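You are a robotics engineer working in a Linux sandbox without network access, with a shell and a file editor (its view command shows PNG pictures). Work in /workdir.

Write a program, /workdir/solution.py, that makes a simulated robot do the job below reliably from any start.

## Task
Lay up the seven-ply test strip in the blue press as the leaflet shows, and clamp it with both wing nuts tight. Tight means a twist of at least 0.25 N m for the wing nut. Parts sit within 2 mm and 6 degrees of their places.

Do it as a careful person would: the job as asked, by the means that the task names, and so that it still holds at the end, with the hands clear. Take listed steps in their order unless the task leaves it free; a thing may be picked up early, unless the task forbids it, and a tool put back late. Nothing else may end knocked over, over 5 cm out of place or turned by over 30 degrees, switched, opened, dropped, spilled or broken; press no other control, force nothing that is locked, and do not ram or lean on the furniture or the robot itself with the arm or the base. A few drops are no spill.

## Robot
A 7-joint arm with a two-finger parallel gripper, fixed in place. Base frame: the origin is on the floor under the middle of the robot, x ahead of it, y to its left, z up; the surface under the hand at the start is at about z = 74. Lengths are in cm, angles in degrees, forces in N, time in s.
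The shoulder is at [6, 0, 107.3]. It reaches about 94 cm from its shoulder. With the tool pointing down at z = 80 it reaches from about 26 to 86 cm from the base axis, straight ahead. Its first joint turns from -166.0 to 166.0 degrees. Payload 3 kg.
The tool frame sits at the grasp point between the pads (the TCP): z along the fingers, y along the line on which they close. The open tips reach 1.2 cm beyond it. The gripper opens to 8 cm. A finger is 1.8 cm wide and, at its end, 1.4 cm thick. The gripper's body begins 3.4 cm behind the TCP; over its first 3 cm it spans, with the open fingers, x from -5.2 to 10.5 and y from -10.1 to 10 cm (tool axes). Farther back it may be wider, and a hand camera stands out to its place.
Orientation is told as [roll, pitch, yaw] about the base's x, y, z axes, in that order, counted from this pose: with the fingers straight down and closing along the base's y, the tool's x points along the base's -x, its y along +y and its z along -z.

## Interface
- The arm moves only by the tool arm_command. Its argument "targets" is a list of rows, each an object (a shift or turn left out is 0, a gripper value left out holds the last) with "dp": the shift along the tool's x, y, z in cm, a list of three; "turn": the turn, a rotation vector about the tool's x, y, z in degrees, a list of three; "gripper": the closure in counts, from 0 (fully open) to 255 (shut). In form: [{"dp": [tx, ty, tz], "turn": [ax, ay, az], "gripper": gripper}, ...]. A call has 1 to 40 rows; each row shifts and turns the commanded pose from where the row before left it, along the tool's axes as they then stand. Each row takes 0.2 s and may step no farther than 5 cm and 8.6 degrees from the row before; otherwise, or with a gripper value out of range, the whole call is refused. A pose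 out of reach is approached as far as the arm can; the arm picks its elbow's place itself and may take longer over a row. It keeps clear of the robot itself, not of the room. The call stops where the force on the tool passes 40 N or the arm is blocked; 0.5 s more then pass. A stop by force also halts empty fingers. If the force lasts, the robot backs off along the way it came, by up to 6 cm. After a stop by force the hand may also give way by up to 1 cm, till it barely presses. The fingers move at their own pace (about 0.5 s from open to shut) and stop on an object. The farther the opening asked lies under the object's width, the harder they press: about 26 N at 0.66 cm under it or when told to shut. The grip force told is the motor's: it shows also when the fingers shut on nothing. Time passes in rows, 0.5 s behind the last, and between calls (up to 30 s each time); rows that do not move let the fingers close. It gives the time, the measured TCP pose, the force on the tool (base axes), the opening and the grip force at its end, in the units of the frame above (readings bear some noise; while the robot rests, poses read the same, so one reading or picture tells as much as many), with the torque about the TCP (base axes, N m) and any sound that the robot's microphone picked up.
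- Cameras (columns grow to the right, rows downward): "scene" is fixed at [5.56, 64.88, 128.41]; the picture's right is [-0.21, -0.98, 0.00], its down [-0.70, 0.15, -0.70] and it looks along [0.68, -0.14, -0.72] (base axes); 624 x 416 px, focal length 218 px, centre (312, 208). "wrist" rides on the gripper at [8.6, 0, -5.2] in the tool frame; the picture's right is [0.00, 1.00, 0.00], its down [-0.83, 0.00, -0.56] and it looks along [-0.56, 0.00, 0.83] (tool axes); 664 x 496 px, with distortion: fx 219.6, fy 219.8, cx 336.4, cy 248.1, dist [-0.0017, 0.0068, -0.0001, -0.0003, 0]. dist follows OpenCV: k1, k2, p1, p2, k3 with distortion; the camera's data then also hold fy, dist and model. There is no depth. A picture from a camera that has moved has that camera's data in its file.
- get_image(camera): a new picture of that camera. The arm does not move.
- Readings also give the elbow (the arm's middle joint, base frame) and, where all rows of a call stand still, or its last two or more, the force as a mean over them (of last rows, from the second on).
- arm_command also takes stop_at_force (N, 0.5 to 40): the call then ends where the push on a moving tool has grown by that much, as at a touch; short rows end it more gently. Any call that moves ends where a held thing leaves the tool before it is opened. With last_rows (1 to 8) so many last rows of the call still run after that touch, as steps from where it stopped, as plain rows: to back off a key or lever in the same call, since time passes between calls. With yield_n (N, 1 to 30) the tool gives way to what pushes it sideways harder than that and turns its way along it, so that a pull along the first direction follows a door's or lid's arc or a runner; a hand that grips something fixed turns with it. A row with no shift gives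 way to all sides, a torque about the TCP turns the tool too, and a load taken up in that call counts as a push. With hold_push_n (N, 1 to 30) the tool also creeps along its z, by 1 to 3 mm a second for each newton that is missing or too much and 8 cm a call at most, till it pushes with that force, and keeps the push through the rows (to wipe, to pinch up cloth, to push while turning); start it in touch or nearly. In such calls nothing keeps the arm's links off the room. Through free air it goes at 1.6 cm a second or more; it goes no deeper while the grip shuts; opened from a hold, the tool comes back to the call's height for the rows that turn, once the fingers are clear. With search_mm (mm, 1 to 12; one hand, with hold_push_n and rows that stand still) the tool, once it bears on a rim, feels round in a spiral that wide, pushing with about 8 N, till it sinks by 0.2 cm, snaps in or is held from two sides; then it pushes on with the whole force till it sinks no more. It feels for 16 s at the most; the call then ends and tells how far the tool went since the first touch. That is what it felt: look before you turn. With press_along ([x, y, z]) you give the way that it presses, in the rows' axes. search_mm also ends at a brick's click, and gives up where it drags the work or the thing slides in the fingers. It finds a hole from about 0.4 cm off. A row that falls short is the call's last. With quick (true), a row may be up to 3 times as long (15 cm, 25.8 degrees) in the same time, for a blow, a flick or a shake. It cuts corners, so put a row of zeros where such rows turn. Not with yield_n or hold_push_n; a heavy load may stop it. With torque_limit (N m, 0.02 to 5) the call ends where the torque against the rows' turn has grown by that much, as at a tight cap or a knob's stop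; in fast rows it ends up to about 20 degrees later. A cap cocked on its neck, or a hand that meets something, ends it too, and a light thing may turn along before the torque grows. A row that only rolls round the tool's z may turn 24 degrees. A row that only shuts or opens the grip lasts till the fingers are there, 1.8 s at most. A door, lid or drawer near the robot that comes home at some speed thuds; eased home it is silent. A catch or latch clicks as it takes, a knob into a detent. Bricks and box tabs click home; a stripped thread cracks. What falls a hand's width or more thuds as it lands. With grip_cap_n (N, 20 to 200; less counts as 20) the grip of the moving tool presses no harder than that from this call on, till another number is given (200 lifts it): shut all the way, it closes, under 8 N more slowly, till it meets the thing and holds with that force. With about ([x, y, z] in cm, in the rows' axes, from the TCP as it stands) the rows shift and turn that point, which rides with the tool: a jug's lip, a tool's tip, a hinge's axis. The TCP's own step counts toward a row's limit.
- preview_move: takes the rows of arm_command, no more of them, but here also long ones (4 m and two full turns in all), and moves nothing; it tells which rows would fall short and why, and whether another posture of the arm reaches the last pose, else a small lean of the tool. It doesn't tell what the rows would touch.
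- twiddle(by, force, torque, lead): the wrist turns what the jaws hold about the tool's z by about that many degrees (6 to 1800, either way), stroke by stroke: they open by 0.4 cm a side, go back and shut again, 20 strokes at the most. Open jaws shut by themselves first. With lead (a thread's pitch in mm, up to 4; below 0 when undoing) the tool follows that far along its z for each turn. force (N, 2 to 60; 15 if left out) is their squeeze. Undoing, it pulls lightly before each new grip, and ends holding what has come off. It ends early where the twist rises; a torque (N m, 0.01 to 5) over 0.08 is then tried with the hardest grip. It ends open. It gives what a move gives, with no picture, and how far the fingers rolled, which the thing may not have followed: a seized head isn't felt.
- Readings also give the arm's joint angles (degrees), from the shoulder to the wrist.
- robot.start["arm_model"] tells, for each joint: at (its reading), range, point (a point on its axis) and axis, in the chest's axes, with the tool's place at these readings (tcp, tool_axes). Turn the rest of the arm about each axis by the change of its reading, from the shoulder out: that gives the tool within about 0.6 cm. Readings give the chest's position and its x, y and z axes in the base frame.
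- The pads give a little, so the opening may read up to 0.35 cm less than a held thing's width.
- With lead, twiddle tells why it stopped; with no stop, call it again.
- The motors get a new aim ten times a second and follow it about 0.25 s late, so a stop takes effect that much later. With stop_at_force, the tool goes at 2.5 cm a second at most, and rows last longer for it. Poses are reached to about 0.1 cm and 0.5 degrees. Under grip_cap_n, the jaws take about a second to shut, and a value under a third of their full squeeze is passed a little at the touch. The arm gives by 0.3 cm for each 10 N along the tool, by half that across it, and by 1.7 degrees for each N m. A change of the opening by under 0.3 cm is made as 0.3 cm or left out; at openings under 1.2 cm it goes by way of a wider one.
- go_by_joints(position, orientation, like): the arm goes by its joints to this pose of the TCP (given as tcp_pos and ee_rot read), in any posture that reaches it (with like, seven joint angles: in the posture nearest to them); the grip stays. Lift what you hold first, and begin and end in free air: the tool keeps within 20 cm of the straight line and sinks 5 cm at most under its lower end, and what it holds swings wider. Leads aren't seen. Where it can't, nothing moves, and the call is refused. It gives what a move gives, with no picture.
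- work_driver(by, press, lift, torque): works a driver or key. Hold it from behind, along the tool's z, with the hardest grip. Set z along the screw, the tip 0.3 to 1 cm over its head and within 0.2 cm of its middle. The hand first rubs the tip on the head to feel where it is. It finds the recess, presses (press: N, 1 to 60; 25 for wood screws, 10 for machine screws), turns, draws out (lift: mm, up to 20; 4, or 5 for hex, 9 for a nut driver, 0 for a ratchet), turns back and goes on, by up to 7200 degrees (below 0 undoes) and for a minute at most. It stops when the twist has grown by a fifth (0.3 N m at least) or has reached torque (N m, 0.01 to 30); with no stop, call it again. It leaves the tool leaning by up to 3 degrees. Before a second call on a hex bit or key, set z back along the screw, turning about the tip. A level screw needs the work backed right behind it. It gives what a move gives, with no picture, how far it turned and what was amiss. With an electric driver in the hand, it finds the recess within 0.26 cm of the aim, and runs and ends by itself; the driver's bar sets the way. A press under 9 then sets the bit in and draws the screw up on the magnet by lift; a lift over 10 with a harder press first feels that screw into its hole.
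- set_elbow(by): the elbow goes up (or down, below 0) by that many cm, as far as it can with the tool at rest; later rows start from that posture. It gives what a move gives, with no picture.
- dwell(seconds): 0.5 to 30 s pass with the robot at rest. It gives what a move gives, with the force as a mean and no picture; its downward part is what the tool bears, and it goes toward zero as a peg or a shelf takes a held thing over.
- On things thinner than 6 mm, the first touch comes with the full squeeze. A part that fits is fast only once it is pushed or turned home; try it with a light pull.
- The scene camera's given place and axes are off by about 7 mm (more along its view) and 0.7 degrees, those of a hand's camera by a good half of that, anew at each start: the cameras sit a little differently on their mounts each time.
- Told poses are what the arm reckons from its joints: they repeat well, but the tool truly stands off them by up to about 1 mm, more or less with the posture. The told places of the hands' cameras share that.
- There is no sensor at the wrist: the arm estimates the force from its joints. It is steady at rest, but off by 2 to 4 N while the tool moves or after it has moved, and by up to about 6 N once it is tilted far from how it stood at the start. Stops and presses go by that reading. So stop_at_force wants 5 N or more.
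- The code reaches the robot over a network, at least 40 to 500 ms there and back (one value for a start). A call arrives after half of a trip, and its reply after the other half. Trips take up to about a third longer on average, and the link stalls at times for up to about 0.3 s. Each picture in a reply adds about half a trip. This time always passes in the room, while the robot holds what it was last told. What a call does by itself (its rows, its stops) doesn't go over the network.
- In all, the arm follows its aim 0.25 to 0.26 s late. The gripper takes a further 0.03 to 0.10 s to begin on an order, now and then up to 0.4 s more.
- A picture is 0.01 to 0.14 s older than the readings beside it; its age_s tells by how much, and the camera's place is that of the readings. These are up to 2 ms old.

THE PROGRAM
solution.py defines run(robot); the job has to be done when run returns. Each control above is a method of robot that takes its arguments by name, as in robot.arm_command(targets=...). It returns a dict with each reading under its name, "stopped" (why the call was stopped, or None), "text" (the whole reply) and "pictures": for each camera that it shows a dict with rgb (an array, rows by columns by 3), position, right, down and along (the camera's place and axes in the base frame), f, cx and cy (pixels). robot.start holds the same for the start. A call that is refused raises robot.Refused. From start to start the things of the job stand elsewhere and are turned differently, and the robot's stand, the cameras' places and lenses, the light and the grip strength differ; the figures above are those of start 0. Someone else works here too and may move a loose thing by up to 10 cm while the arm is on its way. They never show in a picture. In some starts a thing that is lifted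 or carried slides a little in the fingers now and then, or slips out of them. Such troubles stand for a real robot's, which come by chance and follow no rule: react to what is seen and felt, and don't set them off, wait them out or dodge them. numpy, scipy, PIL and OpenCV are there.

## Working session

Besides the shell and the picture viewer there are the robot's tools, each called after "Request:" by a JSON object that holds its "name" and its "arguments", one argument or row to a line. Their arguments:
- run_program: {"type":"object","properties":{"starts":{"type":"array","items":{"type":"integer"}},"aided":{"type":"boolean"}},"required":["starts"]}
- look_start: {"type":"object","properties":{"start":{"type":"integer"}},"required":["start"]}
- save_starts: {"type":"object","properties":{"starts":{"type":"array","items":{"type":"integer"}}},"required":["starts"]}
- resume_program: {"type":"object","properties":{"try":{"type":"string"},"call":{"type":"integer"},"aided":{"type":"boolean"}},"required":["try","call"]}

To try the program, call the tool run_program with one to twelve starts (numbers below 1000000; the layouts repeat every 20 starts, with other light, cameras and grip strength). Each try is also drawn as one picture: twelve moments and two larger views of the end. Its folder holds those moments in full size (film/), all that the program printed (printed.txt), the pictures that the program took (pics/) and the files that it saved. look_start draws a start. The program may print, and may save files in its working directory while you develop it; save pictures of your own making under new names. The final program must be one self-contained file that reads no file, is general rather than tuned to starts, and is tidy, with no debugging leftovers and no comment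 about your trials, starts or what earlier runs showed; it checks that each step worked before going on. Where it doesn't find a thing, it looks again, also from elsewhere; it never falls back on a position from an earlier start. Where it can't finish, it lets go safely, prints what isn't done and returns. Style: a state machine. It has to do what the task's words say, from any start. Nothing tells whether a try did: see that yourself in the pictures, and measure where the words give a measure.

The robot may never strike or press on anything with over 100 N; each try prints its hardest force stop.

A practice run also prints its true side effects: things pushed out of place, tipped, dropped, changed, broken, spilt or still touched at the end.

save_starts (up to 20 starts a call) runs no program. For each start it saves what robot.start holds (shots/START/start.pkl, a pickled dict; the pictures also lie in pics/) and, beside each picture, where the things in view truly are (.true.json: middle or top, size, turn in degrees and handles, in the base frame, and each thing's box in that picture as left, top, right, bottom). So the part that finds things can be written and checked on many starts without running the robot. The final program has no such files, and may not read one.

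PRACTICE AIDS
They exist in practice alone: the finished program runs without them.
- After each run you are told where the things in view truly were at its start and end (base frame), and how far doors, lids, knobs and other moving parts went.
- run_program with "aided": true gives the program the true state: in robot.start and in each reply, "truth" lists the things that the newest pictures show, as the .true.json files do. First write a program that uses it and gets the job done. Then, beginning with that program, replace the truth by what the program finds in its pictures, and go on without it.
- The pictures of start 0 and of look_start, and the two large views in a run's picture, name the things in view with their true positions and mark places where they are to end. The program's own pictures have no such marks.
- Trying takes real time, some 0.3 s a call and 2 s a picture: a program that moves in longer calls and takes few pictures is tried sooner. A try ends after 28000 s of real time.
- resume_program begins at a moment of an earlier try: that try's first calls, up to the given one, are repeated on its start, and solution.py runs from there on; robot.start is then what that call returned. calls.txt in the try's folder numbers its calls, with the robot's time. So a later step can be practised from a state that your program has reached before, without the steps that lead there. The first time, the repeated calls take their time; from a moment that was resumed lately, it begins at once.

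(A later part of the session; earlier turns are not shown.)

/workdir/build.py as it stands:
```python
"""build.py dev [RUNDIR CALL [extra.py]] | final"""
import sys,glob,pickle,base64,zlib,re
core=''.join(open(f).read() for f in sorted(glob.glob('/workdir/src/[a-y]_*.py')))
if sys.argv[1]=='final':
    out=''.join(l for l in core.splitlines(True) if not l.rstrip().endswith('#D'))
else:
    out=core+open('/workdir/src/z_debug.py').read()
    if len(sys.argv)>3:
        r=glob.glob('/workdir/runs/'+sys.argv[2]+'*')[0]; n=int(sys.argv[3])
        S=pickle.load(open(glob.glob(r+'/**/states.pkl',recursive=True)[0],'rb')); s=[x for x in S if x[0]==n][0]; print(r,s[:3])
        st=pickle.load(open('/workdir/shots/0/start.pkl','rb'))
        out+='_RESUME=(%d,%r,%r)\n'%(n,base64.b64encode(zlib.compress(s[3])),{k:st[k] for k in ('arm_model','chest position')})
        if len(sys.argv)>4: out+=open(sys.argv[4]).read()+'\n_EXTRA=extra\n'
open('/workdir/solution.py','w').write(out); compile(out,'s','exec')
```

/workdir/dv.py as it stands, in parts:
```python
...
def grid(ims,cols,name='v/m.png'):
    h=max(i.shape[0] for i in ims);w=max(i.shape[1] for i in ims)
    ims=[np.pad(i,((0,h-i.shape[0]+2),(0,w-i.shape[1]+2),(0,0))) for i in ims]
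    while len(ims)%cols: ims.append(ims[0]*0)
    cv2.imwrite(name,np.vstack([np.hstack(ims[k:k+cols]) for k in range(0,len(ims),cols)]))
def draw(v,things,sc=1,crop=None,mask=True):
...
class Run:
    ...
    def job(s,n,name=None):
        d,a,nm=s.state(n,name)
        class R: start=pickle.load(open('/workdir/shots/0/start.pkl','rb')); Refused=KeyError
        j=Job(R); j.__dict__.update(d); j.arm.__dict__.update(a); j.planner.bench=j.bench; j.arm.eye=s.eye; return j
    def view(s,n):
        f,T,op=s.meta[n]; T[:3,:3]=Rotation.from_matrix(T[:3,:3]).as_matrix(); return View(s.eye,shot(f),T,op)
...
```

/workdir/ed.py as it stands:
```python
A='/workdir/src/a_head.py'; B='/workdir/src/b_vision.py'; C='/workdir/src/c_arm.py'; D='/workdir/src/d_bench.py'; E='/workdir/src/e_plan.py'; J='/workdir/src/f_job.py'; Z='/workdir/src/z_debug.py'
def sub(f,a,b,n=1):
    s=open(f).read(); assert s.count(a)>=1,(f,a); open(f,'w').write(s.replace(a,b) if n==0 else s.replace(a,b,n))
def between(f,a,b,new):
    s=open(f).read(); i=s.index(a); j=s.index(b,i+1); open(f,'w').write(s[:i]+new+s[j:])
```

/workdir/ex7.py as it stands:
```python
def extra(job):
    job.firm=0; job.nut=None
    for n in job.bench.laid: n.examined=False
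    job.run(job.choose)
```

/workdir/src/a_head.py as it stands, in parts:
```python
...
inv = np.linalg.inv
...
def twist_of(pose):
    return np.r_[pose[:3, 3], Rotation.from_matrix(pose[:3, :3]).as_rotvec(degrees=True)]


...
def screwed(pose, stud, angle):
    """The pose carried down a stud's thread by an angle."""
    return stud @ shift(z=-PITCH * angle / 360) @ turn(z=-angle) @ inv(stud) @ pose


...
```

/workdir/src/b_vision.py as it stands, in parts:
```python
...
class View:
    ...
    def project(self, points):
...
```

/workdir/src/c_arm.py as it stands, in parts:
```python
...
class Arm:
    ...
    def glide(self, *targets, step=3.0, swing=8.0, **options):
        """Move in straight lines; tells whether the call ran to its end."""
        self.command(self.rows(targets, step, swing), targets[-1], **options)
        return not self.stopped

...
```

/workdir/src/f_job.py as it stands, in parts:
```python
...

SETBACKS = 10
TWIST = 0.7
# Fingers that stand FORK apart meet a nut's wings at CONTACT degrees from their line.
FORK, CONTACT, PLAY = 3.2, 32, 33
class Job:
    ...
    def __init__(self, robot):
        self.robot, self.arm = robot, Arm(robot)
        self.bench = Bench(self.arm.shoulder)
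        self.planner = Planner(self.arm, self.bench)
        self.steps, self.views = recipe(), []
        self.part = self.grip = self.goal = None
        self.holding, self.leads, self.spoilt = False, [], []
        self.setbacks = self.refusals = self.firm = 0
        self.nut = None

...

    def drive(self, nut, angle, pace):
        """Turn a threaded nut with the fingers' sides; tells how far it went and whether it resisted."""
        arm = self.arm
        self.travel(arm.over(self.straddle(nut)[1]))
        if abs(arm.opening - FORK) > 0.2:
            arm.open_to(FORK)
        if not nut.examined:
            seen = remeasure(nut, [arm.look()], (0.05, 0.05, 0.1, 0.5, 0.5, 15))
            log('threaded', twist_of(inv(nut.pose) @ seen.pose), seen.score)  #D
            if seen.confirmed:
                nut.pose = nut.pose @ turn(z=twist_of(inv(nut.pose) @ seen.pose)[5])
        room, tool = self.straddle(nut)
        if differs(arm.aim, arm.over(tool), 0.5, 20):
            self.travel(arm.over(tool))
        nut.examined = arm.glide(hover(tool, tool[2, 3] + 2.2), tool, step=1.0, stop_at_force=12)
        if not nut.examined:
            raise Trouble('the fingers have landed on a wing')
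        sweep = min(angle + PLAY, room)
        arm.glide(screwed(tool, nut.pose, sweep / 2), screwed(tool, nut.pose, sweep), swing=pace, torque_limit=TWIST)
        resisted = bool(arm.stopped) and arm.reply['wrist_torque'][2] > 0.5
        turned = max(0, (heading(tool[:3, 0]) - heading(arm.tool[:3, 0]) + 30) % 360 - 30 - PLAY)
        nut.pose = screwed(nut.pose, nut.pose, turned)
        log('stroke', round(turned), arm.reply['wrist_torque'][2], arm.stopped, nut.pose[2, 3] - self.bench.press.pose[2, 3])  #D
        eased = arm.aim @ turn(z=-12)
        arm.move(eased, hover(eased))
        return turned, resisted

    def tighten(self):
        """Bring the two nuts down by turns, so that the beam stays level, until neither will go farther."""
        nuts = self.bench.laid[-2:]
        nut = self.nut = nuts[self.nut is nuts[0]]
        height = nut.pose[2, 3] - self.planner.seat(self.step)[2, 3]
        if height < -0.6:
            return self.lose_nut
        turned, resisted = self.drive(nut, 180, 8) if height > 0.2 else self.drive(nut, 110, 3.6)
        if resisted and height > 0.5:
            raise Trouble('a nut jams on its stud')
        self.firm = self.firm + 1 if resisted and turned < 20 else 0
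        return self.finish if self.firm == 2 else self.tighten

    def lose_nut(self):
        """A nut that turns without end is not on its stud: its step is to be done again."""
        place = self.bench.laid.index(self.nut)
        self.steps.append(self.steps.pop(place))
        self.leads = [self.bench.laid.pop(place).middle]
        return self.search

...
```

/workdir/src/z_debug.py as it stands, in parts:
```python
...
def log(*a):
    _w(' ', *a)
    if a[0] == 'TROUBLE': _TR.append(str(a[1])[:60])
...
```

```bash
cd /workdir && grep -E '^  (threaded|stroke|TROUBLE)|^Trace|Error' runs/019_start6/log.txt | cut -c1-200;  tail -22 runs/019_start6/log.txt | cut -c1-170
```

```text
  threaded [ 0.01  0.01 -0.04 -0.01 -0.01 -1.45] 0.6074834906384902
  stroke 110 0.05 None 6.766741053880651
  threaded [ 0.03  0.02 -0.07 -0.03  0.02 -0.19] 0.6237438894016225
  stroke 110 0.06 None 6.76700437343635
  stroke 110 0.04 None 6.7209910538806525
  stroke 110 -0.01 None 6.721171040103016
  stroke 110 0.04 None 6.675282720547315
  stroke 110 -0.12 None 6.675337706769682
  stroke 110 -0.06 None 6.629491053880642
  stroke 109 0.35 None 6.629962706769675
  stroke 5 0.34 stopped in row 12: the torque grew by the amount asked; the commanded pose is now the measured one 6.627491053880647
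  stroke 49 0.06 stopped in row 25: the torque grew by the amount asked; the commanded pose is now the measured one 6.60937937343634
  stroke 1 -0.13 stopped in row 12: the torque grew by the amount asked; the commanded pose is now the measured one 6.627199387213977
  stroke 1 -0.03 stopped in row 12: the torque grew by the amount asked; the commanded pose is now the measured one 6.608962706769674
  stroke 2 0.05 stopped in row 12: the torque grew by the amount asked; the commanded pose is now the measured one 6.626449387213981
  stroke 2 0.02 stopped in row 12: the torque grew by the amount asked; the commanded pose is now the measured one 6.60808770676968
  stroke 2 -0.02 stopped in row 12: the torque grew by the amount asked; the commanded pose is now the measured one 6.625741053880645
  stroke 2 -0.12 stopped in row 12: the torque grew by the amount asked; the commanded pose is now the measured one 6.607296040103009
  stroke 2 0.01 stopped in row 12: the torque grew by the amount asked; the commanded pose is now the measured one 6.624907720547313
  stroke 7 0.04 stopped in row 13: the torque grew by the amount asked; the commanded pose is now the measured one 6.604462706769681
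  stroke 2 0.0 stopped in row 12: the torque grew by the amount asked; the commanded pose is now the measured one 6.624032720547319
  stroke 1 0.01 stopped in row 12: the torque grew by the amount asked; the commanded pose is now the measured one 6.6039210401030175
  stroke 2 -0.04 stopped in row 12: the torque grew by the amount asked; the commanded pose is now the measured one 6.623282720547323
  stroke 2 0.09 stopped in row 12: the torque grew by the amount asked; the commanded pose is now the measured one 6.603129373436346
  stroke 2 0.15 stopped in row 12: the torque grew by the amount asked; the commanded pose is now the measured one 6.622532720547326
  stroke 1 0.09 stopped in row 12: the torque grew by the amount asked; the commanded pose is now the measured one 6.602546040103007
  stroke 1 0.23 stopped in row 12: the torque grew by the amount asked; the commanded pose is now the measured one 6.62211605388066
  stroke 2 0.23 stopped in row 12: the torque grew by the amount asked; the commanded pose is now the measured one 6.601837706769672
  stroke 1 0.05 stopped in row 12: the torque grew by the amount asked; the commanded pose is now the measured one 6.621824387213991
  stroke 2 0.19 stopped in row 12: the torque grew by the amount asked; the commanded pose is now the measured one 6.601046040103
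  stroke 2 -0.1 stopped in row 12: the torque grew by the amount asked; the commanded pose is now the measured one 6.620824387213986
  stroke 1 -0.11 stopped in row 12: the torque grew by the amount asked; the commanded pose is now the measured one 6.600546040102998
  stroke 2 0.01 stopped in row 12: the torque grew by the amount asked; the commanded pose is now the measured one 6.620199387213987
  stroke 2 0.07 stopped in row 12: the torque grew by the amount asked; the commanded pose is now the measured one 6.599629373436329
  stroke 1 0.02 stopped in row 12: the torque grew by the amount asked; the commanded pose is now the measured one 6.619699387213984
  stroke 2 -0.12 stopped in row 12: the torque grew by the amount asked; the commanded pose is now the measured one 6.598879373436333
  stroke 2 -0.04 stopped in row 12: the torque grew by the amount asked; the commanded pose is now the measured one 6.618741053880655
  stroke 2 0.05 stopped in row 12: the torque grew by the amount asked; the commanded pose is now the measured one 6.598129373436336
  stroke 2 0.11 stopped in row 12: the torque grew by the amount asked; the commanded pose is now the measured one 6.617866053880661
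  stroke 2 -0.01 stopped in row 12: the torque grew by the amount asked; the commanded pose is now the measured one 6.597296040103004
  stroke 2 0.04 stopped in row 12: the torque grew by the amount asked; the commanded pose is now the measured one 6.6171577205473255
  stroke 1 0.02 stopped in row 12: the torque grew by the amount asked; the commanded pose is now the measured one 6.596796040103001
  stroke 2 -0.01 stopped in row 12: the torque grew by the amount asked; the commanded pose is now the measured one 6.61644938721399
  stroke 1 0.21 stopped in row 12: the torque grew by the amount asked; the commanded pose is now the measured one 6.596462706769671
  stroke 1 0.12 stopped in row 12: the torque grew by the amount asked; the commanded pose is now the measured one 6.6158660538806515
  stroke 1 0.35 stopped in row 12: the torque grew by the amount asked; the commanded pose is now the measured one 6.596087706769666
  stroke 1 -0.07 stopped in row 12: the torque grew by the amount asked; the commanded pose is now the measured one 6.615324387213988
  stroke 1 0.15 stopped in row 12: the torque grew by the amount asked; the commanded pose is now the measured one 6.59571270676966
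  stroke 1 0.09 stopped in row 12: the torque grew by the amount asked; the commanded pose is now the measured one 6.614782720547325
  stroke 1 -0.1 stopped in row 12: the torque grew by the amount asked; the commanded pose is now the measured one 6.595129373436322
  stroke 1 0.25 stopped in row 12: the torque grew by the amount asked; the commanded pose is now the measured one 6.614366053880659
  stroke 1 0.14 stopped in row 12: the torque grew by the amount asked; the commanded pose is now the measured one 6.594671040102995
  stroke 2 -0.01 stopped in row 12: the torque grew by the amount asked; the commanded pose is now the measured one 6.613657720547323
  stroke 2 0.0 stopped in row 12: the torque grew by the amount asked; the commanded pose is now the measured one 6.59367104010299
  stroke 2 0.23 stopped in row 12: the torque grew by the amount asked; the commanded pose is now the measured one 6.6129493872139875
  stroke 2 0.16 stopped in row 12: the torque grew by the amount asked; the commanded pose is now the measured one 6.5930460401029904
  stroke 1 0.32 stopped in row 12: the torque grew by the amount asked; the commanded pose is now the measured one 6.612657720547318
  stroke 1 -0.03 stopped in row 12: the torque grew by the amount asked; the commanded pose is now the measured one 6.592546040102988
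  stroke 1 0.29 stopped in row 12: the torque grew by the amount asked; the commanded pose is now the measured one 6.612324387213988
  stroke 2 0.18 stopped in row 12: the torque grew by the amount asked; the commanded pose is now the measured one 6.591879373436328
  stroke 2 -0.05 stopped in row 12: the torque grew by the amount asked; the commanded pose is now the measured one 6.611699387213989
  stroke 1 0.01 stopped in row 12: the torque grew by the amount asked; the commanded pose is now the measured one 6.5914210401030005
  stroke 1 0.33 stopped in row 12: the torque grew by the amount asked; the commanded pose is now the measured one 6.61111605388065
  stroke 2 0.04 stopped in row 12: the torque grew by the amount asked; the commanded pose is now the measured one 6.59075437343634
  stroke 1 -0.21 stopped in row 12: the torque grew by the amount asked; the commanded pose is now the measured one 6.610699387213984
  stroke 1 0.12 stopped in row 12: the torque grew by the amount asked; the commanded pose is now the measured one 6.590171040103002
  stroke 1 0.16 stopped in row 12: the torque grew by the amount asked; the commanded pose is now the measured one 6.610116053880645
  stroke 2 0.17 stopped in row 12: the torque grew by the amount asked; the commanded pose is now the measured one 6.589546040103002
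  stroke 1 0.16 stopped in row 12: the torque grew by the amount asked; the commanded pose is now the measured one 6.609699387213979
  stroke 1 0.33 stopped in row 12: the torque grew by the amount asked; the commanded pose is now the measured one 6.589171040102997
  stroke 1 0.24 stopped in row 12: the torque grew by the amount asked; the commanded pose is now the measured one 6.609116053880641
  stroke 1 -0.14 stopped in row 12: the torque grew by the amount asked; the commanded pose is now the measured one 6.588837706769667
  stroke 1 0.34 stopped in row 12: the torque grew by the amount asked; the commanded pose is now the measured one 6.6088660538806465
  stroke 2 0.16 stopped in row 12: the torque grew by the amount asked; the commanded pose is now the measured one 6.588212706769667
  stroke 0 0.18 stopped in row 12: the torque grew by the amount asked; the commanded pose is now the measured one 6.608699387213974
  stroke 1 0.29 stopped in row 12: the torque grew by the amount asked; the commanded pose is now the measured one 6.58775437343634
  stroke 1 0.12 stopped in row 12: the torque grew by the amount asked; the commanded pose is now the measured one 6.608282720547308
  stroke 0 0.28 stopped in row 11: the torque grew by the amount asked; the commanded pose is now the measured one 6.587671040103004
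  stroke 1 0.3 stopped in row 12: the torque grew by the amount asked; the commanded pose is now the measured one 6.607782720547306
  stroke 1 0.18 stopped in row 12: the torque grew by the amount asked; the commanded pose is now the measured one 6.587254373436338
  stroke 1 0.14 stopped in row 12: the torque grew by the amount asked; the commanded pose is now the measured one 6.607366053880639
  stroke 0 0.16 stopped in row 11: the torque grew by the amount asked; the commanded pose is now the measured one 6.587087706769665
  stroke 1 0.32 stopped in row 12: the torque grew by the amount asked; the commanded pose is now the measured one 6.606907720547312
  stroke 1 0.38 stopped in row 12: the torque grew by the amount asked; the commanded pose is now the measured one 6.586671040102999
  stroke 1 0.37 stopped in row 12: the torque grew by the amount asked; the commanded pose is now the measured one 6.606657720547318
  stroke 1 0.2 stopped in row 12: the torque grew by the amount asked; the commanded pose is now the measured one 6.586421040103005
  stroke 2 0.18 stopped in row 12: the torque grew by the amount asked; the commanded pose is now the measured one 6.606032720547319
  stroke 1 0.34 stopped in row 12: the torque grew by the amount asked; the commanded pose is now the measured one 6.586046040103
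  stroke 0 0.2 stopped in row 12: the torque grew by the amount asked; the commanded pose is now the measured one 6.605866053880646
  stroke 1 0.24 stopped in row 12: the torque grew by the amount asked; the commanded pose is now the measured one 6.585546040102997
  stroke 1 0.31 stopped in row 12: the torque grew by the amount asked; the commanded pose is now the measured one 6.605241053880647
  stroke 1 0.32 stopped in row 12: the torque grew by the amount asked; the commanded pose is now the measured one 6.58508770676967
  stroke 1 0.26 stopped in row 12: the torque grew by the amount asked; the commanded pose is now the measured one 6.604907720547317
  stroke 1 0.29 stopped in row 12: the torque grew by the amount asked; the commanded pose is now the measured one 6.584587706769668
  stroke 1 0.23 stopped in row 12: the torque grew by the amount asked; the commanded pose is now the measured one 6.6046160538806475
  stroke 0 0.38 stopped in row 12: the torque grew by the amount asked; the commanded pose is now the measured one 6.5843793734363345
  stroke 0 0.29 stopped in row 11: the torque grew by the amount asked; the commanded pose is now the measured one 6.6044910538806505
  stroke 0 0.18 stopped in row 12: the torque grew by the amount asked; the commanded pose is now the measured one 6.584171040103001
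  stroke 1 0.26 stopped in row 12: the torque grew by the amount asked; the commanded pose is now the measured one 6.603907720547312
  stroke 1 0.36 stopped in row 12: the torque grew by the amount asked; the commanded pose is now the measured one 6.583837706769671
  stroke 0 0.26 stopped in row 11: the torque grew by the amount asked; the commanded pose is now the measured one 6.603866053880651
  stroke 0 0.37 stopped in row 12: the torque grew by the amount asked; the commanded pose is now the measured one 6.583629373436338
  stroke 0 0.2 stopped in row 12: the torque grew by the amount asked; the commanded pose is now the measured one 6.603741053880654
  stroke 1 -0.08 stopped in row 12: the torque grew by the amount asked; the commanded pose is now the measured one 6.583337706769669
  stroke 1 0.16 stopped in row 12: the torque grew by the amount asked; the commanded pose is now the measured one 6.603324387213988
  stroke 1 0.11 stopped in row 12: the torque grew by the amount asked; the commanded pose is now the measured one 6.5828793734363416
  stroke 0 0.21 stopped in row 12: the torque grew by the amount asked; the commanded pose is now the measured one 6.6031577205473155
  stroke 1 0.23 stopped in row 12: the torque grew by the amount asked; the commanded pose is now the measured one 6.582421040103014
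  stroke 0 0.4 stopped in row 11: the torque grew by the amount asked; the commanded pose is now the measured one 6.602991053880643
  stroke 1 0.23 stopped in row 12: the torque grew by the amount asked; the commanded pose is now the measured one 6.582004373436348
  stroke 0 -0.01 stopped in row 12: the torque grew by the amount asked; the commanded pose is now the measured one 6.602866053880646
  stroke 0 0.12 stopped in row 12: the torque grew by the amount asked; the commanded pose is now the measured one 6.581796040103015
  stroke 1 0.15 stopped in row 12: the torque grew by the amount asked; the commanded pose is now the measured one 6.602366053880644
  stroke 1 0.46 stopped in row 12: the torque grew by the amount asked; the commanded pose is now the measured one 6.581379373436349
  stroke 1 0.26 stopped in row 12: the torque grew by the amount asked; the commanded pose is now the measured one 6.602074387213975
  stroke 1 0.19 stopped in row 12: the torque grew by the amount asked; the commanded pose is now the measured one 6.5811710401030155
  stroke 0 0.33 stopped in row 12: the torque grew by the amount asked; the commanded pose is now the measured one 6.6018660538806415
  stroke 0 0.29 stopped in row 12: the torque grew by the amount asked; the commanded pose is now the measured one 6.580962706769682
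  stroke 1 0.16 stopped in row 12: the torque grew by the amount asked; the commanded pose is now the measured one 6.601616053880647
  stroke 1 0.18 stopped in row 12: the torque grew by the amount asked; the commanded pose is now the measured one 6.580671040103013
< truncated lines 121-487 >
...pose is now the measured one 6.585657720547431
  stroke 0 0.42 stopped in row 11: the torque grew by the amount asked; the commanded pose is now the measured one 6.574337706769697
  stroke 0 0.44 stopped in row 11: the torque grew by the amount asked; the commanded pose is now the measured one 6.58561605388077
  stroke 0 0.56 stopped in row 12: the torque grew by the amount asked; the commanded pose is now the measured one 6.574337706769697
  stroke 0 0.44 stopped in row 12: the torque grew by the amount asked; the commanded pose is now the measured one 6.585491053880773
  stroke 0 0.38 stopped in row 11: the torque grew by the amount asked; the commanded pose is now the measured one 6.574337706769697
  stroke 0 0.26 stopped in row 11: the torque grew by the amount asked; the commanded pose is now the measured one 6.585491053880773
  stroke 0 0.44 stopped in row 12: the torque grew by the amount asked; the commanded pose is now the measured one 6.574337706769697
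  stroke 0 0.4 stopped in row 11: the torque grew by the amount asked; the commanded pose is now the measured one 6.585449387214112
  stroke 0 0.35 stopped in row 12: the torque grew by the amount asked; the commanded pose is now the measured one 6.574296040103036
  stroke 0 0.22 stopped in row 12: the torque grew by the amount asked; the commanded pose is now the measured one 6.585366053880776
  stroke 0 0.35 stopped in row 11: the torque grew by the amount asked; the commanded pose is now the measured one 6.574296040103036
  stroke 0 0.35 stopped in row 11: the torque grew by the amount asked; the commanded pose is now the measured one 6.585366053880776
  stroke 0 0.36 stopped in row 11: the torque grew by the amount asked; the commanded pose is now the measured one 6.574296040103036
  stroke 0 0.3 stopped in row 11: the torque grew by the amount asked; the commanded pose is now the measured one 6.585366053880776
  stroke 0 0.3 stopped in row 11: the torque grew by the amount asked; the commanded pose is now the measured one 6.574296040103036
  stroke 0 0.26 stopped in row 11: the torque grew by the amount asked; the commanded pose is now the measured one 6.585366053880776
  stroke 0 0.29 stopped in row 11: the torque grew by the amount asked; the commanded pose is now the measured one 6.574296040103036
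  stroke 0 0.21 stopped in row 12: the torque grew by the amount asked; the commanded pose is now the measured one 6.58528272054744
  stroke 0 0.33 stopped in row 11: the torque grew by the amount asked; the commanded pose is now the measured one 6.574296040103036
  stroke 0 0.32 stopped in row 11: the torque grew by the amount asked; the commanded pose is now the measured one 6.58528272054744
  stroke 0 0.37 stopped in row 11: the torque grew by the amount asked; the commanded pose is now the measured one 6.574296040103036
  stroke 0 0.34 stopped in row 11: the torque grew by the amount asked; the commanded pose is now the measured one 6.58528272054744
  stroke 0 0.41 stopped in row 11: the torque grew by the amount asked; the commanded pose is now the measured one 6.574296040103036
  stroke 0 0.55 stopped in row 12: the torque grew by the amount asked; the commanded pose is now the measured one 6.58528272054744
  stroke 0 0.23 stopped in row 11: the torque grew by the amount asked; the commanded pose is now the measured one 6.574296040103036
  stroke 0 0.36 stopped in row 12: the torque grew by the amount asked; the commanded pose is now the measured one 6.585116053880768
  stroke 0 0.18 stopped in row 11: the torque grew by the amount asked; the commanded pose is now the measured one 6.574296040103036
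  stroke 0 0.31 stopped in row 12: the torque grew by the amount asked; the commanded pose is now the measured one 6.5850327205474315
  stroke 0 0.51 stopped in row 11: the torque grew by the amount asked; the commanded pose is now the measured one 6.574296040103036
  stroke 0 0.33 stopped in row 11: the torque grew by the amount asked; the commanded pose is now the measured one 6.5850327205474315
  stroke 0 0.34 stopped in row 11: the torque grew by the amount asked; the commanded pose is now the measured one 6.574296040103036
  stroke 0 0.25 stopped in row 11: the torque grew by the amount asked; the commanded pose is now the measured one 6.5850327205474315
  stroke 0 0.29 stopped in row 11: the torque grew by the amount asked; the commanded pose is now the measured one 6.574296040103036
  stroke 0 0.47 stopped in row 11: the torque grew by the amount asked; the commanded pose is now the measured one 6.5850327205474315
  stroke 0 0.46 stopped in row 11: the torque grew by the amount asked; the commanded pose is now the measured one 6.574296040103036
  stroke 0 0.3 stopped in row 11: the torque grew by the amount asked; the commanded pose is now the measured one 6.5850327205474315
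  stroke 0 0.33 stopped in row 11: the torque grew by the amount asked; the commanded pose is now the measured one 6.574296040103036
  stroke 0 0.22 stopped in row 11: the torque grew by the amount asked; the commanded pose is now the measured one 6.5850327205474315
  stroke 0 0.4 stopped in row 11: the torque grew by the amount asked; the commanded pose is now the measured one 6.574296040103036
  stroke 0 0.41 stopped in row 12: the torque grew by the amount asked; the commanded pose is now the measured one 6.5850327205474315
  stroke 0 0.28 stopped in row 11: the torque grew by the amount asked; the commanded pose is now the measured one 6.574296040103036
  stroke 0 0.37 stopped in row 11: the torque grew by the amount asked; the commanded pose is now the measured one 6.5850327205474315
  stroke 0 0.44 stopped in row 11: the torque grew by the amount asked; the commanded pose is now the measured one 6.574296040103036
  stroke 0 0.33 stopped in row 11: the torque grew by the amount asked; the commanded pose is now the measured one 6.5850327205474315
  stroke 0 0.43 stopped in row 11: the torque grew by the amount asked; the commanded pose is now the measured one 6.574296040103036
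  stroke 0 0.32 stopped in row 12: the torque grew by the amount asked; the commanded pose is now the measured one 6.5849910538807706
  stroke 0 0.27 stopped in row 11: the torque grew by the amount asked; the commanded pose is now the measured one 6.574296040103036
  stroke 0 0.41 stopped in row 11: the torque grew by the amount asked; the commanded pose is now the measured one 6.58494938721411
  stroke 0 0.38 stopped in row 11: the torque grew by the amount asked; the commanded pose is now the measured one 6.574296040103036
  stroke 0 0.35 stopped in row 11: the torque grew by the amount asked; the commanded pose is now the measured one 6.58494938721411
  stroke 0 0.25 stopped in row 11: the torque grew by the amount asked; the commanded pose is now the measured one 6.574296040103036
  stroke 0 0.23 stopped in row 11: the torque grew by the amount asked; the commanded pose is now the measured one 6.58494938721411
  stroke 0 0.33 stopped in row 11: the torque grew by the amount asked; the commanded pose is now the measured one 6.574296040103036
  stroke 0 0.28 stopped in row 12: the torque grew by the amount asked; the commanded pose is now the measured one 6.584782720547437
  stroke 0 0.29 stopped in row 11: the torque grew by the amount asked; the commanded pose is now the measured one 6.574296040103036
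  stroke 0 0.38 stopped in row 12: the torque grew by the amount asked; the commanded pose is now the measured one 6.584699387214101
  stroke 0 0.35 stopped in row 11: the torque grew by the amount asked; the commanded pose is now the measured one 6.574296040103036
  stroke 0 0.39 stopped in row 11: the torque grew by the amount asked; the commanded pose is now the measured one 6.584699387214101
  stroke 0 0.36 stopped in row 11: the torque grew by the amount asked; the commanded pose is now the measured one 6.574296040103036
  stroke 0 0.4 stopped in row 12: the torque grew by the amount asked; the commanded pose is now the measured one 6.584699387214101
  stroke 0 0.27 stopped in row 11: the torque grew by the amount asked; the commanded pose is now the measured one 6.574296040103036
  stroke 0 0.23 stopped in row 11: the torque grew by the amount asked; the commanded pose is now the measured one 6.584699387214101
  stroke 0 0.27 stopped in row 11: the torque grew by the amount asked; the commanded pose is now the measured one 6.574296040103036
  stroke 0 0.45 stopped in row 11: the torque grew by the amount asked; the commanded pose is now the measured one 6.584616053880765
  stroke 0 0.21 stopped in row 12: the torque grew by the amount asked; the commanded pose is now the measured one 6.574296040103036
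  stroke 0 0.33 stopped in row 11: the torque grew by the amount asked; the commanded pose is now the measured one 6.584616053880765
  stroke 0 0.41 stopped in row 11: the torque grew by the amount asked; the commanded pose is now the measured one 6.574296040103036
  stroke 0 0.45 stopped in row 11: the torque grew by the amount asked; the commanded pose is now the measured one 6.584616053880765
  stroke 0 0.33 stopped in row 12: the torque grew by the amount asked; the commanded pose is now the measured one 6.574296040103036
  stroke 0 0.41 stopped in row 12: the torque grew by the amount asked; the commanded pose is now the measured one 6.584532720547429
  stroke 0 0.29 stopped in row 11: the torque grew by the amount asked; the commanded pose is now the measured one 6.574296040103036
  stroke 1 0.35 stopped in row 12: the torque grew by the amount asked; the commanded pose is now the measured one 6.584282720547435
  stroke 0 0.49 stopped in row 11: the torque grew by the amount asked; the commanded pose is now the measured one 6.574296040103036
  stroke 0 0.22 stopped in row 12: the torque grew by the amount asked; the commanded pose is now the measured one 6.584241053880774
  stroke 0 0.35 stopped in row 11: the torque grew by the amount asked; the commanded pose is now the measured one 6.574296040103036
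  stroke 0 0.53 stopped in row 12: the torque grew by the amount asked; the commanded pose is now the measured one 6.584157720547438
  stroke 0 0.45 stopped in row 12: the torque grew by the amount asked; the commanded pose is now the measured one 6.574296040103036
  stroke 0 0.37 stopped in row 12: the torque grew by the amount asked; the commanded pose is now the measured one 6.584157720547438
  stroke 0 0.38 stopped in row 11: the torque grew by the amount asked; the commanded pose is now the measured one 6.574296040103036
  stroke 0 0.44 stopped in row 11: the torque grew by the amount asked; the commanded pose is now the measured one 6.584032720547441
  stroke 0 0.31 stopped in row 11: the torque grew by the amount asked; the commanded pose is now the measured one 6.574296040103036
  stroke 0 0.57 stopped in row 12: the torque grew by the amount asked; the commanded pose is now the measured one 6.584032720547441
  stroke 0 0.32 stopped in row 11: the torque grew by the amount asked; the commanded pose is now the measured one 6.574296040103036
  stroke 0 0.35 stopped in row 11: the torque grew by the amount asked; the commanded pose is now the measured one 6.584032720547441
  stroke 0 0.3 stopped in row 11: the torque grew by the amount asked; the commanded pose is now the measured one 6.574296040103036
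  stroke 0 0.16 stopped in row 11: the torque grew by the amount asked; the commanded pose is now the measured one 6.58399105388078
  stroke 0 0.24 stopped in row 11: the torque grew by the amount asked; the commanded pose is now the measured one 6.574296040103036
  stroke 0 0.52 stopped in row 12: the torque grew by the amount asked; the commanded pose is now the measured one 6.58399105388078
  stroke 0 0.51 stopped in row 11: the torque grew by the amount asked; the commanded pose is now the measured one 6.574296040103036
   #2865 arm t=6357 p=[35.84, 46.93, 87.57] r=[-0.1, 0.1, -161.8] F=[0.0, 1.7, 0.2] T=[0.03, -0.07, -0.26] w=3.24 g=0  joints allow a turn about the tool's z of: [300.0, 
== tighten [19 laid] after call 2865 t=6357 cpu=88
   #2866 go_ t=6359 p=[55.46, 27.27, 87.55] r=[-0.1, -0.3, 168.1] F=[-1.3, 2.3, 2.8] T=[-0.21, -0.09, -0.04] w=3.24 g=0  
   #2867 arm t=6361 p=[55.41, 27.36, 84.28] r=[0.0, -0.2, 168.2] F=[-1.0, 2.6, 3.0] T=[-0.1, -0.25, -0.08] w=3.24 g=0  joints allow a turn about the tool's z of: [300.0, 
   #2868 arm t=6364 p=[55.41, 27.36, 84.33] r=[0.0, 0.1, 135.7] F=[0.1, 3.1, 2.3] T=[-0.15, 0.0, 0.24] w=3.26 g=1 STOP stopped in row 11: the torque grew by the amount as
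  stroke 0 0.24 stopped in row 11: the torque grew by the amount asked; the commanded pose is now the measured one 6.574296040103036
   #2869 arm t=6365 p=[55.41, 27.35, 87.54] r=[0.1, 0.1, 146.9] F=[-1.2, 2.0, 2.8] T=[-0.07, -0.09, -0.16] w=3.24 g=0  joints allow a turn about the tool's z of: [270.0, 
== tighten [19 laid] after call 2869 t=6365 cpu=88
   #2870 go_ t=6367 p=[35.84, 46.89, 87.59] r=[0.3, 0.2, -139.8] F=[-0.9, 2.8, 1.3] T=[-0.17, -0.07, -0.04] w=3.24 g=0  
   #2871 arm t=6369 p=[35.92, 46.85, 84.34] r=[0.2, 0.2, -140.1] F=[0.3, 2.0, 2.0] T=[0.0, 0.0, 0.2] w=3.24 g=0  joints allow a turn about the tool's z of: [320.0, -80.0]
   #2872 arm t=6372 p=[35.85, 46.9, 84.32] r=[0.1, 0.1, -173.1] F=[0.0, 1.6, 2.2] T=[-0.03, -0.1, 0.52] w=3.29 g=2 STOP stopped in row 12: the torque grew by the amount a
  stroke 0 0.52 stopped in row 12: the torque grew by the amount asked; the commanded pose is now the measured one 6.58399105388078
   #2873 arm t=6374 p=[35.86, 46.86, 87.52] r=[0.1, 0.1, -162.0] F=[-0.7, 3.1, -0.4] T=[-0.33, -0.05, 0.02] w=3.24 g=0  joints allow a turn about the tool's z of: [300.0,
== tighten [19 laid] after call 2873 t=6374 cpu=88
   #2874 go_ t=6376 p=[55.36, 27.41, 87.62] r=[0.2, 0.0, 167.9] F=[-2.7, 2.7, 2.2] T=[-0.12, -0.16, -0.28] w=3.24 g=0  
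   #2875 arm t=6379 p=[55.45, 27.34, 84.3] r=[0.2, 0.0, 167.9] F=[0.1, 2.7, 2.1] T=[-0.09, -0.05, 0.06] w=3.24 g=0  joints allow a turn about the tool's z of: [300.0, -11
   #2876 arm t=6382 p=[55.42, 27.36, 84.3] r=[0.1, -0.1, 135.5] F=[-0.4, 2.5, 1.8] T=[-0.25, -0.02, 0.51] w=3.29 g=2 STOP stopped in row 11: the torque grew by the amount
  stroke 0 0.51 stopped in row 11: the torque grew by the amount asked; the commanded pose is now the measured one 6.574296040103036
   #2877 arm t=6383 p=[55.38, 27.38, 87.62] r=[0.1, -0.1, 146.7] F=[-0.7, 3.1, 3.4] T=[-0.09, -0.14, -0.14] w=3.24 g=0  joints allow a turn about the tool's z of: [270.0,
== finish [19 laid] after call 2877 t=6383 cpu=88
   #2878 arm t=6384 p=[55.4, 27.35, 87.63] r=[0.2, -0.1, 146.7] F=[-0.8, 3.1, 3.4] T=[-0.13, -0.13, -0.15] w=7.99 g=0  mean force: [-0.71, 3.09, 3.4] | joints allow a tur
   #2879 arm t=6386 p=[55.42, 27.43, 95.62] r=[0.2, -0.1, 146.7] F=[-0.3, 2.3, 1.8] T=[-0.13, -0.27, -0.04] w=7.99 g=0  joints allow a turn about the tool's z of: [240.0,
```

```bash
cd /workdir && python - <<'EOF'
from ed import *
sub(J,"SETBACKS = 10\nTWIST = 0.7\n","SETBACKS, STROKES = 10, 70\nTWIST = 0.55\n")
sub(J,"self.firm = 0\n","self.firm = self.strokes = 0\n")
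between(J,"        arm.glide(screwed(tool, nut.pose, sweep / 2)","        turned = max(","""        stops = [screwed(tool, nut.pose, sweep * share) for share in (0.5, 1)]
        resisted = not arm.glide(*stops, swing=pace, torque_limit=TWIST + 0.1) and self.bears_twist(nut)
""")
sub(J,"    def drive(self, nut",'''    def bears_twist(self, nut):
        """Push on by small steps; the twist shows both in the torque and in how far the wrist gives."""
        arm = self.arm
        for _ in range(8):
            arm.glide(screwed(arm.aim, nut.pose, 2.5))
            torque, give = arm.reply['wrist_torque'][2], twist_of(inv(arm.tool) @ arm.aim)[5]
            log('proof', torque, round(give / 1.7, 2))  #D
            if (torque + give / 1.7) / 2 > TWIST:
                return True
        return False

    def drive(self, nut''')
sub(J,"log('stroke', round(turned), arm.reply['wrist_torque'][2], arm.stopped,","log('stroke', round(turned), arm.reply['wrist_torque'][2], resisted,")
sub(J,'''        if height < -0.6:
''','''        self.strokes += 1
        if self.strokes > STROKES:
            return self.give_up
        if height < -0.6:
''')
sub(J,"        self.leads = [self.bench.laid.pop(place).middle]\n","        self.leads, self.strokes = [self.bench.laid.pop(place).middle], 0\n")
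EOF
sed -i 's/job.firm=0;/job.firm=job.strokes=0;/' ex7.py; python build.py dev 016_start6 567 ex7.py
```

```text
/workdir/runs/016_start6 (567, 'choose', 19)
```

Request:
{"name": "resume_program", "arguments": {
  "try": "016_start6",
  "call": 567
}}

```text
start 6: the program ran to its end; ended at 1265 s after 74 calls; force stops 0; side effects: none; picture: runs/020_start6/film.png
truly, at the start (base frame, cm): face veneer middle [58.2, 3.5, 75.9], turned -71.0 degrees; crossband middle [-1.4, 59.3, 76.0], turned -52.0 degrees; crossband middle [4.7, 52.4, 76.0], turned -49.0 degrees; crossband middle [10.7, 45.4, 76.0], turned -50.0 degrees; core veneer middle [65.9, 6.4, 75.9], turned -69.0 degrees; crossband middle [4.9, 64.7, 76.0], turned -47.0 degrees; crossband middle [10.9, 57.8, 76.0], turned -49.0 degrees; crossband middle [17.0, 50.8, 76.0], turned -49.0 degrees; core veneer middle [81.3, 12.0, 75.9], turned -70.0 degrees; crossband middle [11.2, 70.2, 76.0], turned -52.0 degrees; crossband middle [17.2, 63.2, 76.0], turned -51.0 degrees; crossband middle [23.2, 56.3, 76.0], turned -47.0 degrees; face veneer middle [73.5, 9.4, 75.9], turned -70.0 degrees; pressure plate middle [27.8, 27.4, 74.5], turned -48.0 degrees; clamp beam middle [39.9, 27.4, 75.5], turned -40.0 degrees; thick washer middle [25.8, 74.9, 75.8], turned -48.0 degrees
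truly, at the end (base frame, cm): face veneer middle [45.6, 37.1, 75.9], turned -45.0 degrees; crossband middle [45.6, 37.1, 76.9], turned -45.0 degrees; crossband middle [45.5, 37.2, 76.3], turned -45.0 degrees; core veneer middle [45.6, 37.1, 76.6], turned -45.0 degrees; crossband middle [40.6, 42.1, 77.6], turned -45.0 degrees; crossband middle [50.6, 32.1, 76.3], turned 135.0 degrees; core veneer middle [45.6, 37.1, 77.2], turned -45.0 degrees; crossband middle [50.6, 32.1, 77.6], turned -45.0 degrees; crossband middle [45.6, 37.2, 77.6], turned -45.0 degrees; crossband middle [50.6, 32.1, 76.9], turned 135.0 degrees; face veneer middle [45.6, 37.1, 77.9], turned -45.0 degrees; pressure plate middle [45.7, 37.1, 78.5], turned -45.0 degrees; clamp beam middle [45.7, 37.1, 80.5], turned -45.0 degrees; thick washer middle [55.4, 27.3, 82.2], turned -93.0 degrees; thick washer middle [35.9, 46.8, 82.2], turned 25.0 degrees; wing nut middle [55.4, 27.4, 83.7], turned 110.0 degrees
laid 19 t 1265.4 []
```

```bash
cd /workdir && grep -E '^  (threaded|stroke|TROUBLE|proof)|^Trace|Error' runs/020_start6/log.txt | cut -c1-100 | head -60
```

```text
  threaded [ 0.02  0.01 -0.05 -0.02  0.01 -1.44] 0.6125216274820082
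  stroke 110 0.02 False 6.7668196131035785
  threaded [ 0.02  0.02 -0.05 -0.04  0.   -0.24] 0.6190844622312949
  stroke 110 0.08 False 6.767066949370189
  stroke 110 0.06 False 6.72106961310358
  stroke 110 0.0 False 6.721316949370191
  stroke 110 -0.01 False 6.67515294643691
  stroke 110 0.18 False 6.675483616036857
  stroke 110 -0.12 False 6.629361279770237
  proof 0.47 0.47
  proof 0.6 0.47
  proof 0.61 0.59
  stroke 115 0.61 True 6.627733616036863
  proof 0.72 0.29
  proof 0.8 0.47
  stroke 9 0.8 True 6.625402946436907
  proof 0.38 0.47
  proof 0.63 0.76
  stroke 26 0.63 True 6.616816949370204
  proof 0.84 0.47
  stroke 0 0.84 True 6.625236279770235
  proof 0.28 0.18
  proof 0.77 0.65
  stroke 4 0.77 True 6.615358616036872
```

```bash
cd /workdir && awk '/after call 286/,/after call 436/' runs/012_start1/log.txt | grep -E '^==|^  (nut|grip|locate|TROUBLE|in hand)|STOP' | grep -vE 'lay|inspect|release|tick_off' | cut -c1-165 | head -90
```

```text
(no output)
```

```bash
cd /workdir && n=$(grep -n '== examine' runs/012_start1/log.txt | head -1 | cut -d: -f1); tail -n +$n runs/012_start1/log.txt | grep -E '^== (examine|park|search|recover|grasp)|^  (nut|grip wing|TROUBLE)|STOP' | cut -c1-165 | head -60
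```

```text
== examine [14 laid] after call 282 t=431 cpu=53
  nut [ 65.02  37.58  75.02  12.94 123.76 118.4 ] tilt 92.53798772190373 [65.27 38.75 74.97] 0.9154348115233508
  grip wing nut 12.7 (array([  67.08,   38.62,   75.49,   20.87,    5.64, -148.48]), 2.9)
== grasp [14 laid] after call 292 t=450 cpu=58
== park [14 laid] after call 298 t=461 cpu=59
== examine [14 laid] after call 302 t=467 cpu=59
  nut [ 38.16  51.78  75.08  81.48 -27.74  10.34] tilt 85.92142938792122 [37.9  50.61 75.16] 0.8786486155167775
  grip wing nut 15.11 (array([ 37.99,  51.05,  75.46,   0.  ,  -0.  , -36.37]), 2.9)
== grasp [14 laid] after call 312 t=483 cpu=62
   #313 arm t=486 p=[37.99, 51.16, 76.36] r=[0.1, 0.0, -36.4] F=[0.3, 1.5, 1.7] T=[-0.09, 0.19, 0.21] w=2.88 g=0 STOP stopped in row 4: the force on the tool changed
  TROUBLE something is in the way of the fingers
== recover [14 laid] after call 313 t=486 cpu=62
== search [14 laid] after call 315 t=489 cpu=62
== examine [14 laid] after call 322 t=497 cpu=69
  nut [ 38.29  51.76  74.91  70.58 -29.93   6.91] tilt 76.6037915582042 [37.91 50.65 75.19] 0.9068647318343034
  grip wing nut 14.37 (array([ 38.05,  51.07,  75.53,  -2.99,  -7.62, -42.83]), 2.9)
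== grasp [14 laid] after call 332 t=519 cpu=72
   #333 arm t=521 p=[38.02, 51.02, 76.42] r=[-0.5, -7.7, -42.5] F=[0.7, 0.1, 2.9] T=[-0.09, 0.1, 0.17] w=2.95 g=0 STOP stopped in row 4: the force on the tool change
  TROUBLE something is in the way of the fingers
== recover [14 laid] after call 333 t=521 cpu=72
== search [14 laid] after call 335 t=524 cpu=72
== examine [14 laid] after call 342 t=533 cpu=77
  nut [ 38.29  51.81  74.91  71.22 -29.99   6.23] tilt 77.22619666039203 [37.9  50.71 75.17] 0.9040057324487326
  grip wing nut 16.15 (array([ 38.05,  51.12,  75.67, -28.56,  11.29, 134.38]), 2.9)
== grasp [14 laid] after call 352 t=551 cpu=81
== park [14 laid] after call 360 t=561 cpu=82
== grasp [14 laid] after call 369 t=573 cpu=83
== grasp [15 laid] after call 388 t=597 cpu=85
   #397 arm t=610 p=[43.02, 46.97, 84.2] r=[-0.2, 1.2, -175.0] F=[-0.3, 0.6, -1.0] T=[-0.15, -0.03, 0.2] w=2.65 g=30 STOP stopped in row 4: the force on the tool cha
   #398 arm t=615 p=[42.96, 46.82, 83.26] r=[-0.5, 1.4, -175.6] F=[0.3, 2.4, 1.0] T=[-0.12, 0.02, 0.07] w=2.61 g=30 STOP stopped in row 3: it sank and bears again, o
== grasp [16 laid] after call 407 t=627 cpu=86
== examine [17 laid] after call 420 t=643 cpu=87
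  nut [  34.41   26.18   75.04   34.97 -110.17 -104.36] tilt 93.04499953455296 [33.71 27.16 74.98] 0.9202093118015763
  grip wing nut 9.96 (array([ 33.42,  27.56,  75.58, -43.42,  22.42, 119.31]), 6.8)
== grasp [17 laid] after call 430 t=675 cpu=107
== park [17 laid] after call 436 t=686 cpu=107
   #438 arm t=689 p=[42.76, 24.38, 76.25] r=[-0.9, -34.5, 171.4] F=[0.8, -1.6, -0.1] T=[0.15, 0.09, 0.16] w=5.31 g=30 STOP stopped in row 5: the force on the tool ch
== examine [17 laid] after call 440 t=692 cpu=107
  nut [42.71 24.46 74.03 -0.53  0.75 80.51] tilt 0.8452180427916882 [42.71 24.48 75.23] 0.8661617502333984
  grip wing nut 0.15 (array([ 42.72,  24.48,  75.63,   0.22,   1.24, 170.51]), 6.699999999999999)
== grasp [17 laid] after call 450 t=706 cpu=109
```

```bash
cd /workdir && cat > t5.py <<'EOF'
from dv import *
r=Run('012_start1'); ims=[]
for n in (280,282,292,298,300,302,312,322):
    if n not in r.meta: continue
    j=r.job(n+1); v=r.view(n); p=j.part; c=v.project(p.middle if n not in (298,) else v.tool[:3,3]); c=np.clip(c,(110,80),(550,400))
    im=draw(v,[p] if n!=298 else [],2,(c[0]-110,c[1]-80,c[0]+110,c[1]+80),False).copy(); cv2.putText(im,str(n),(4,18),0,.6,(0,255,0),2); ims.append(im)
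grid(ims,4); print(sorted(k for k in r.meta if 275<k<325))
EOF
python t5.py
```

```text
[282, 285, 287, 290, 292, 296, 298, 305, 307, 310, 312, 318, 320, 322]
```

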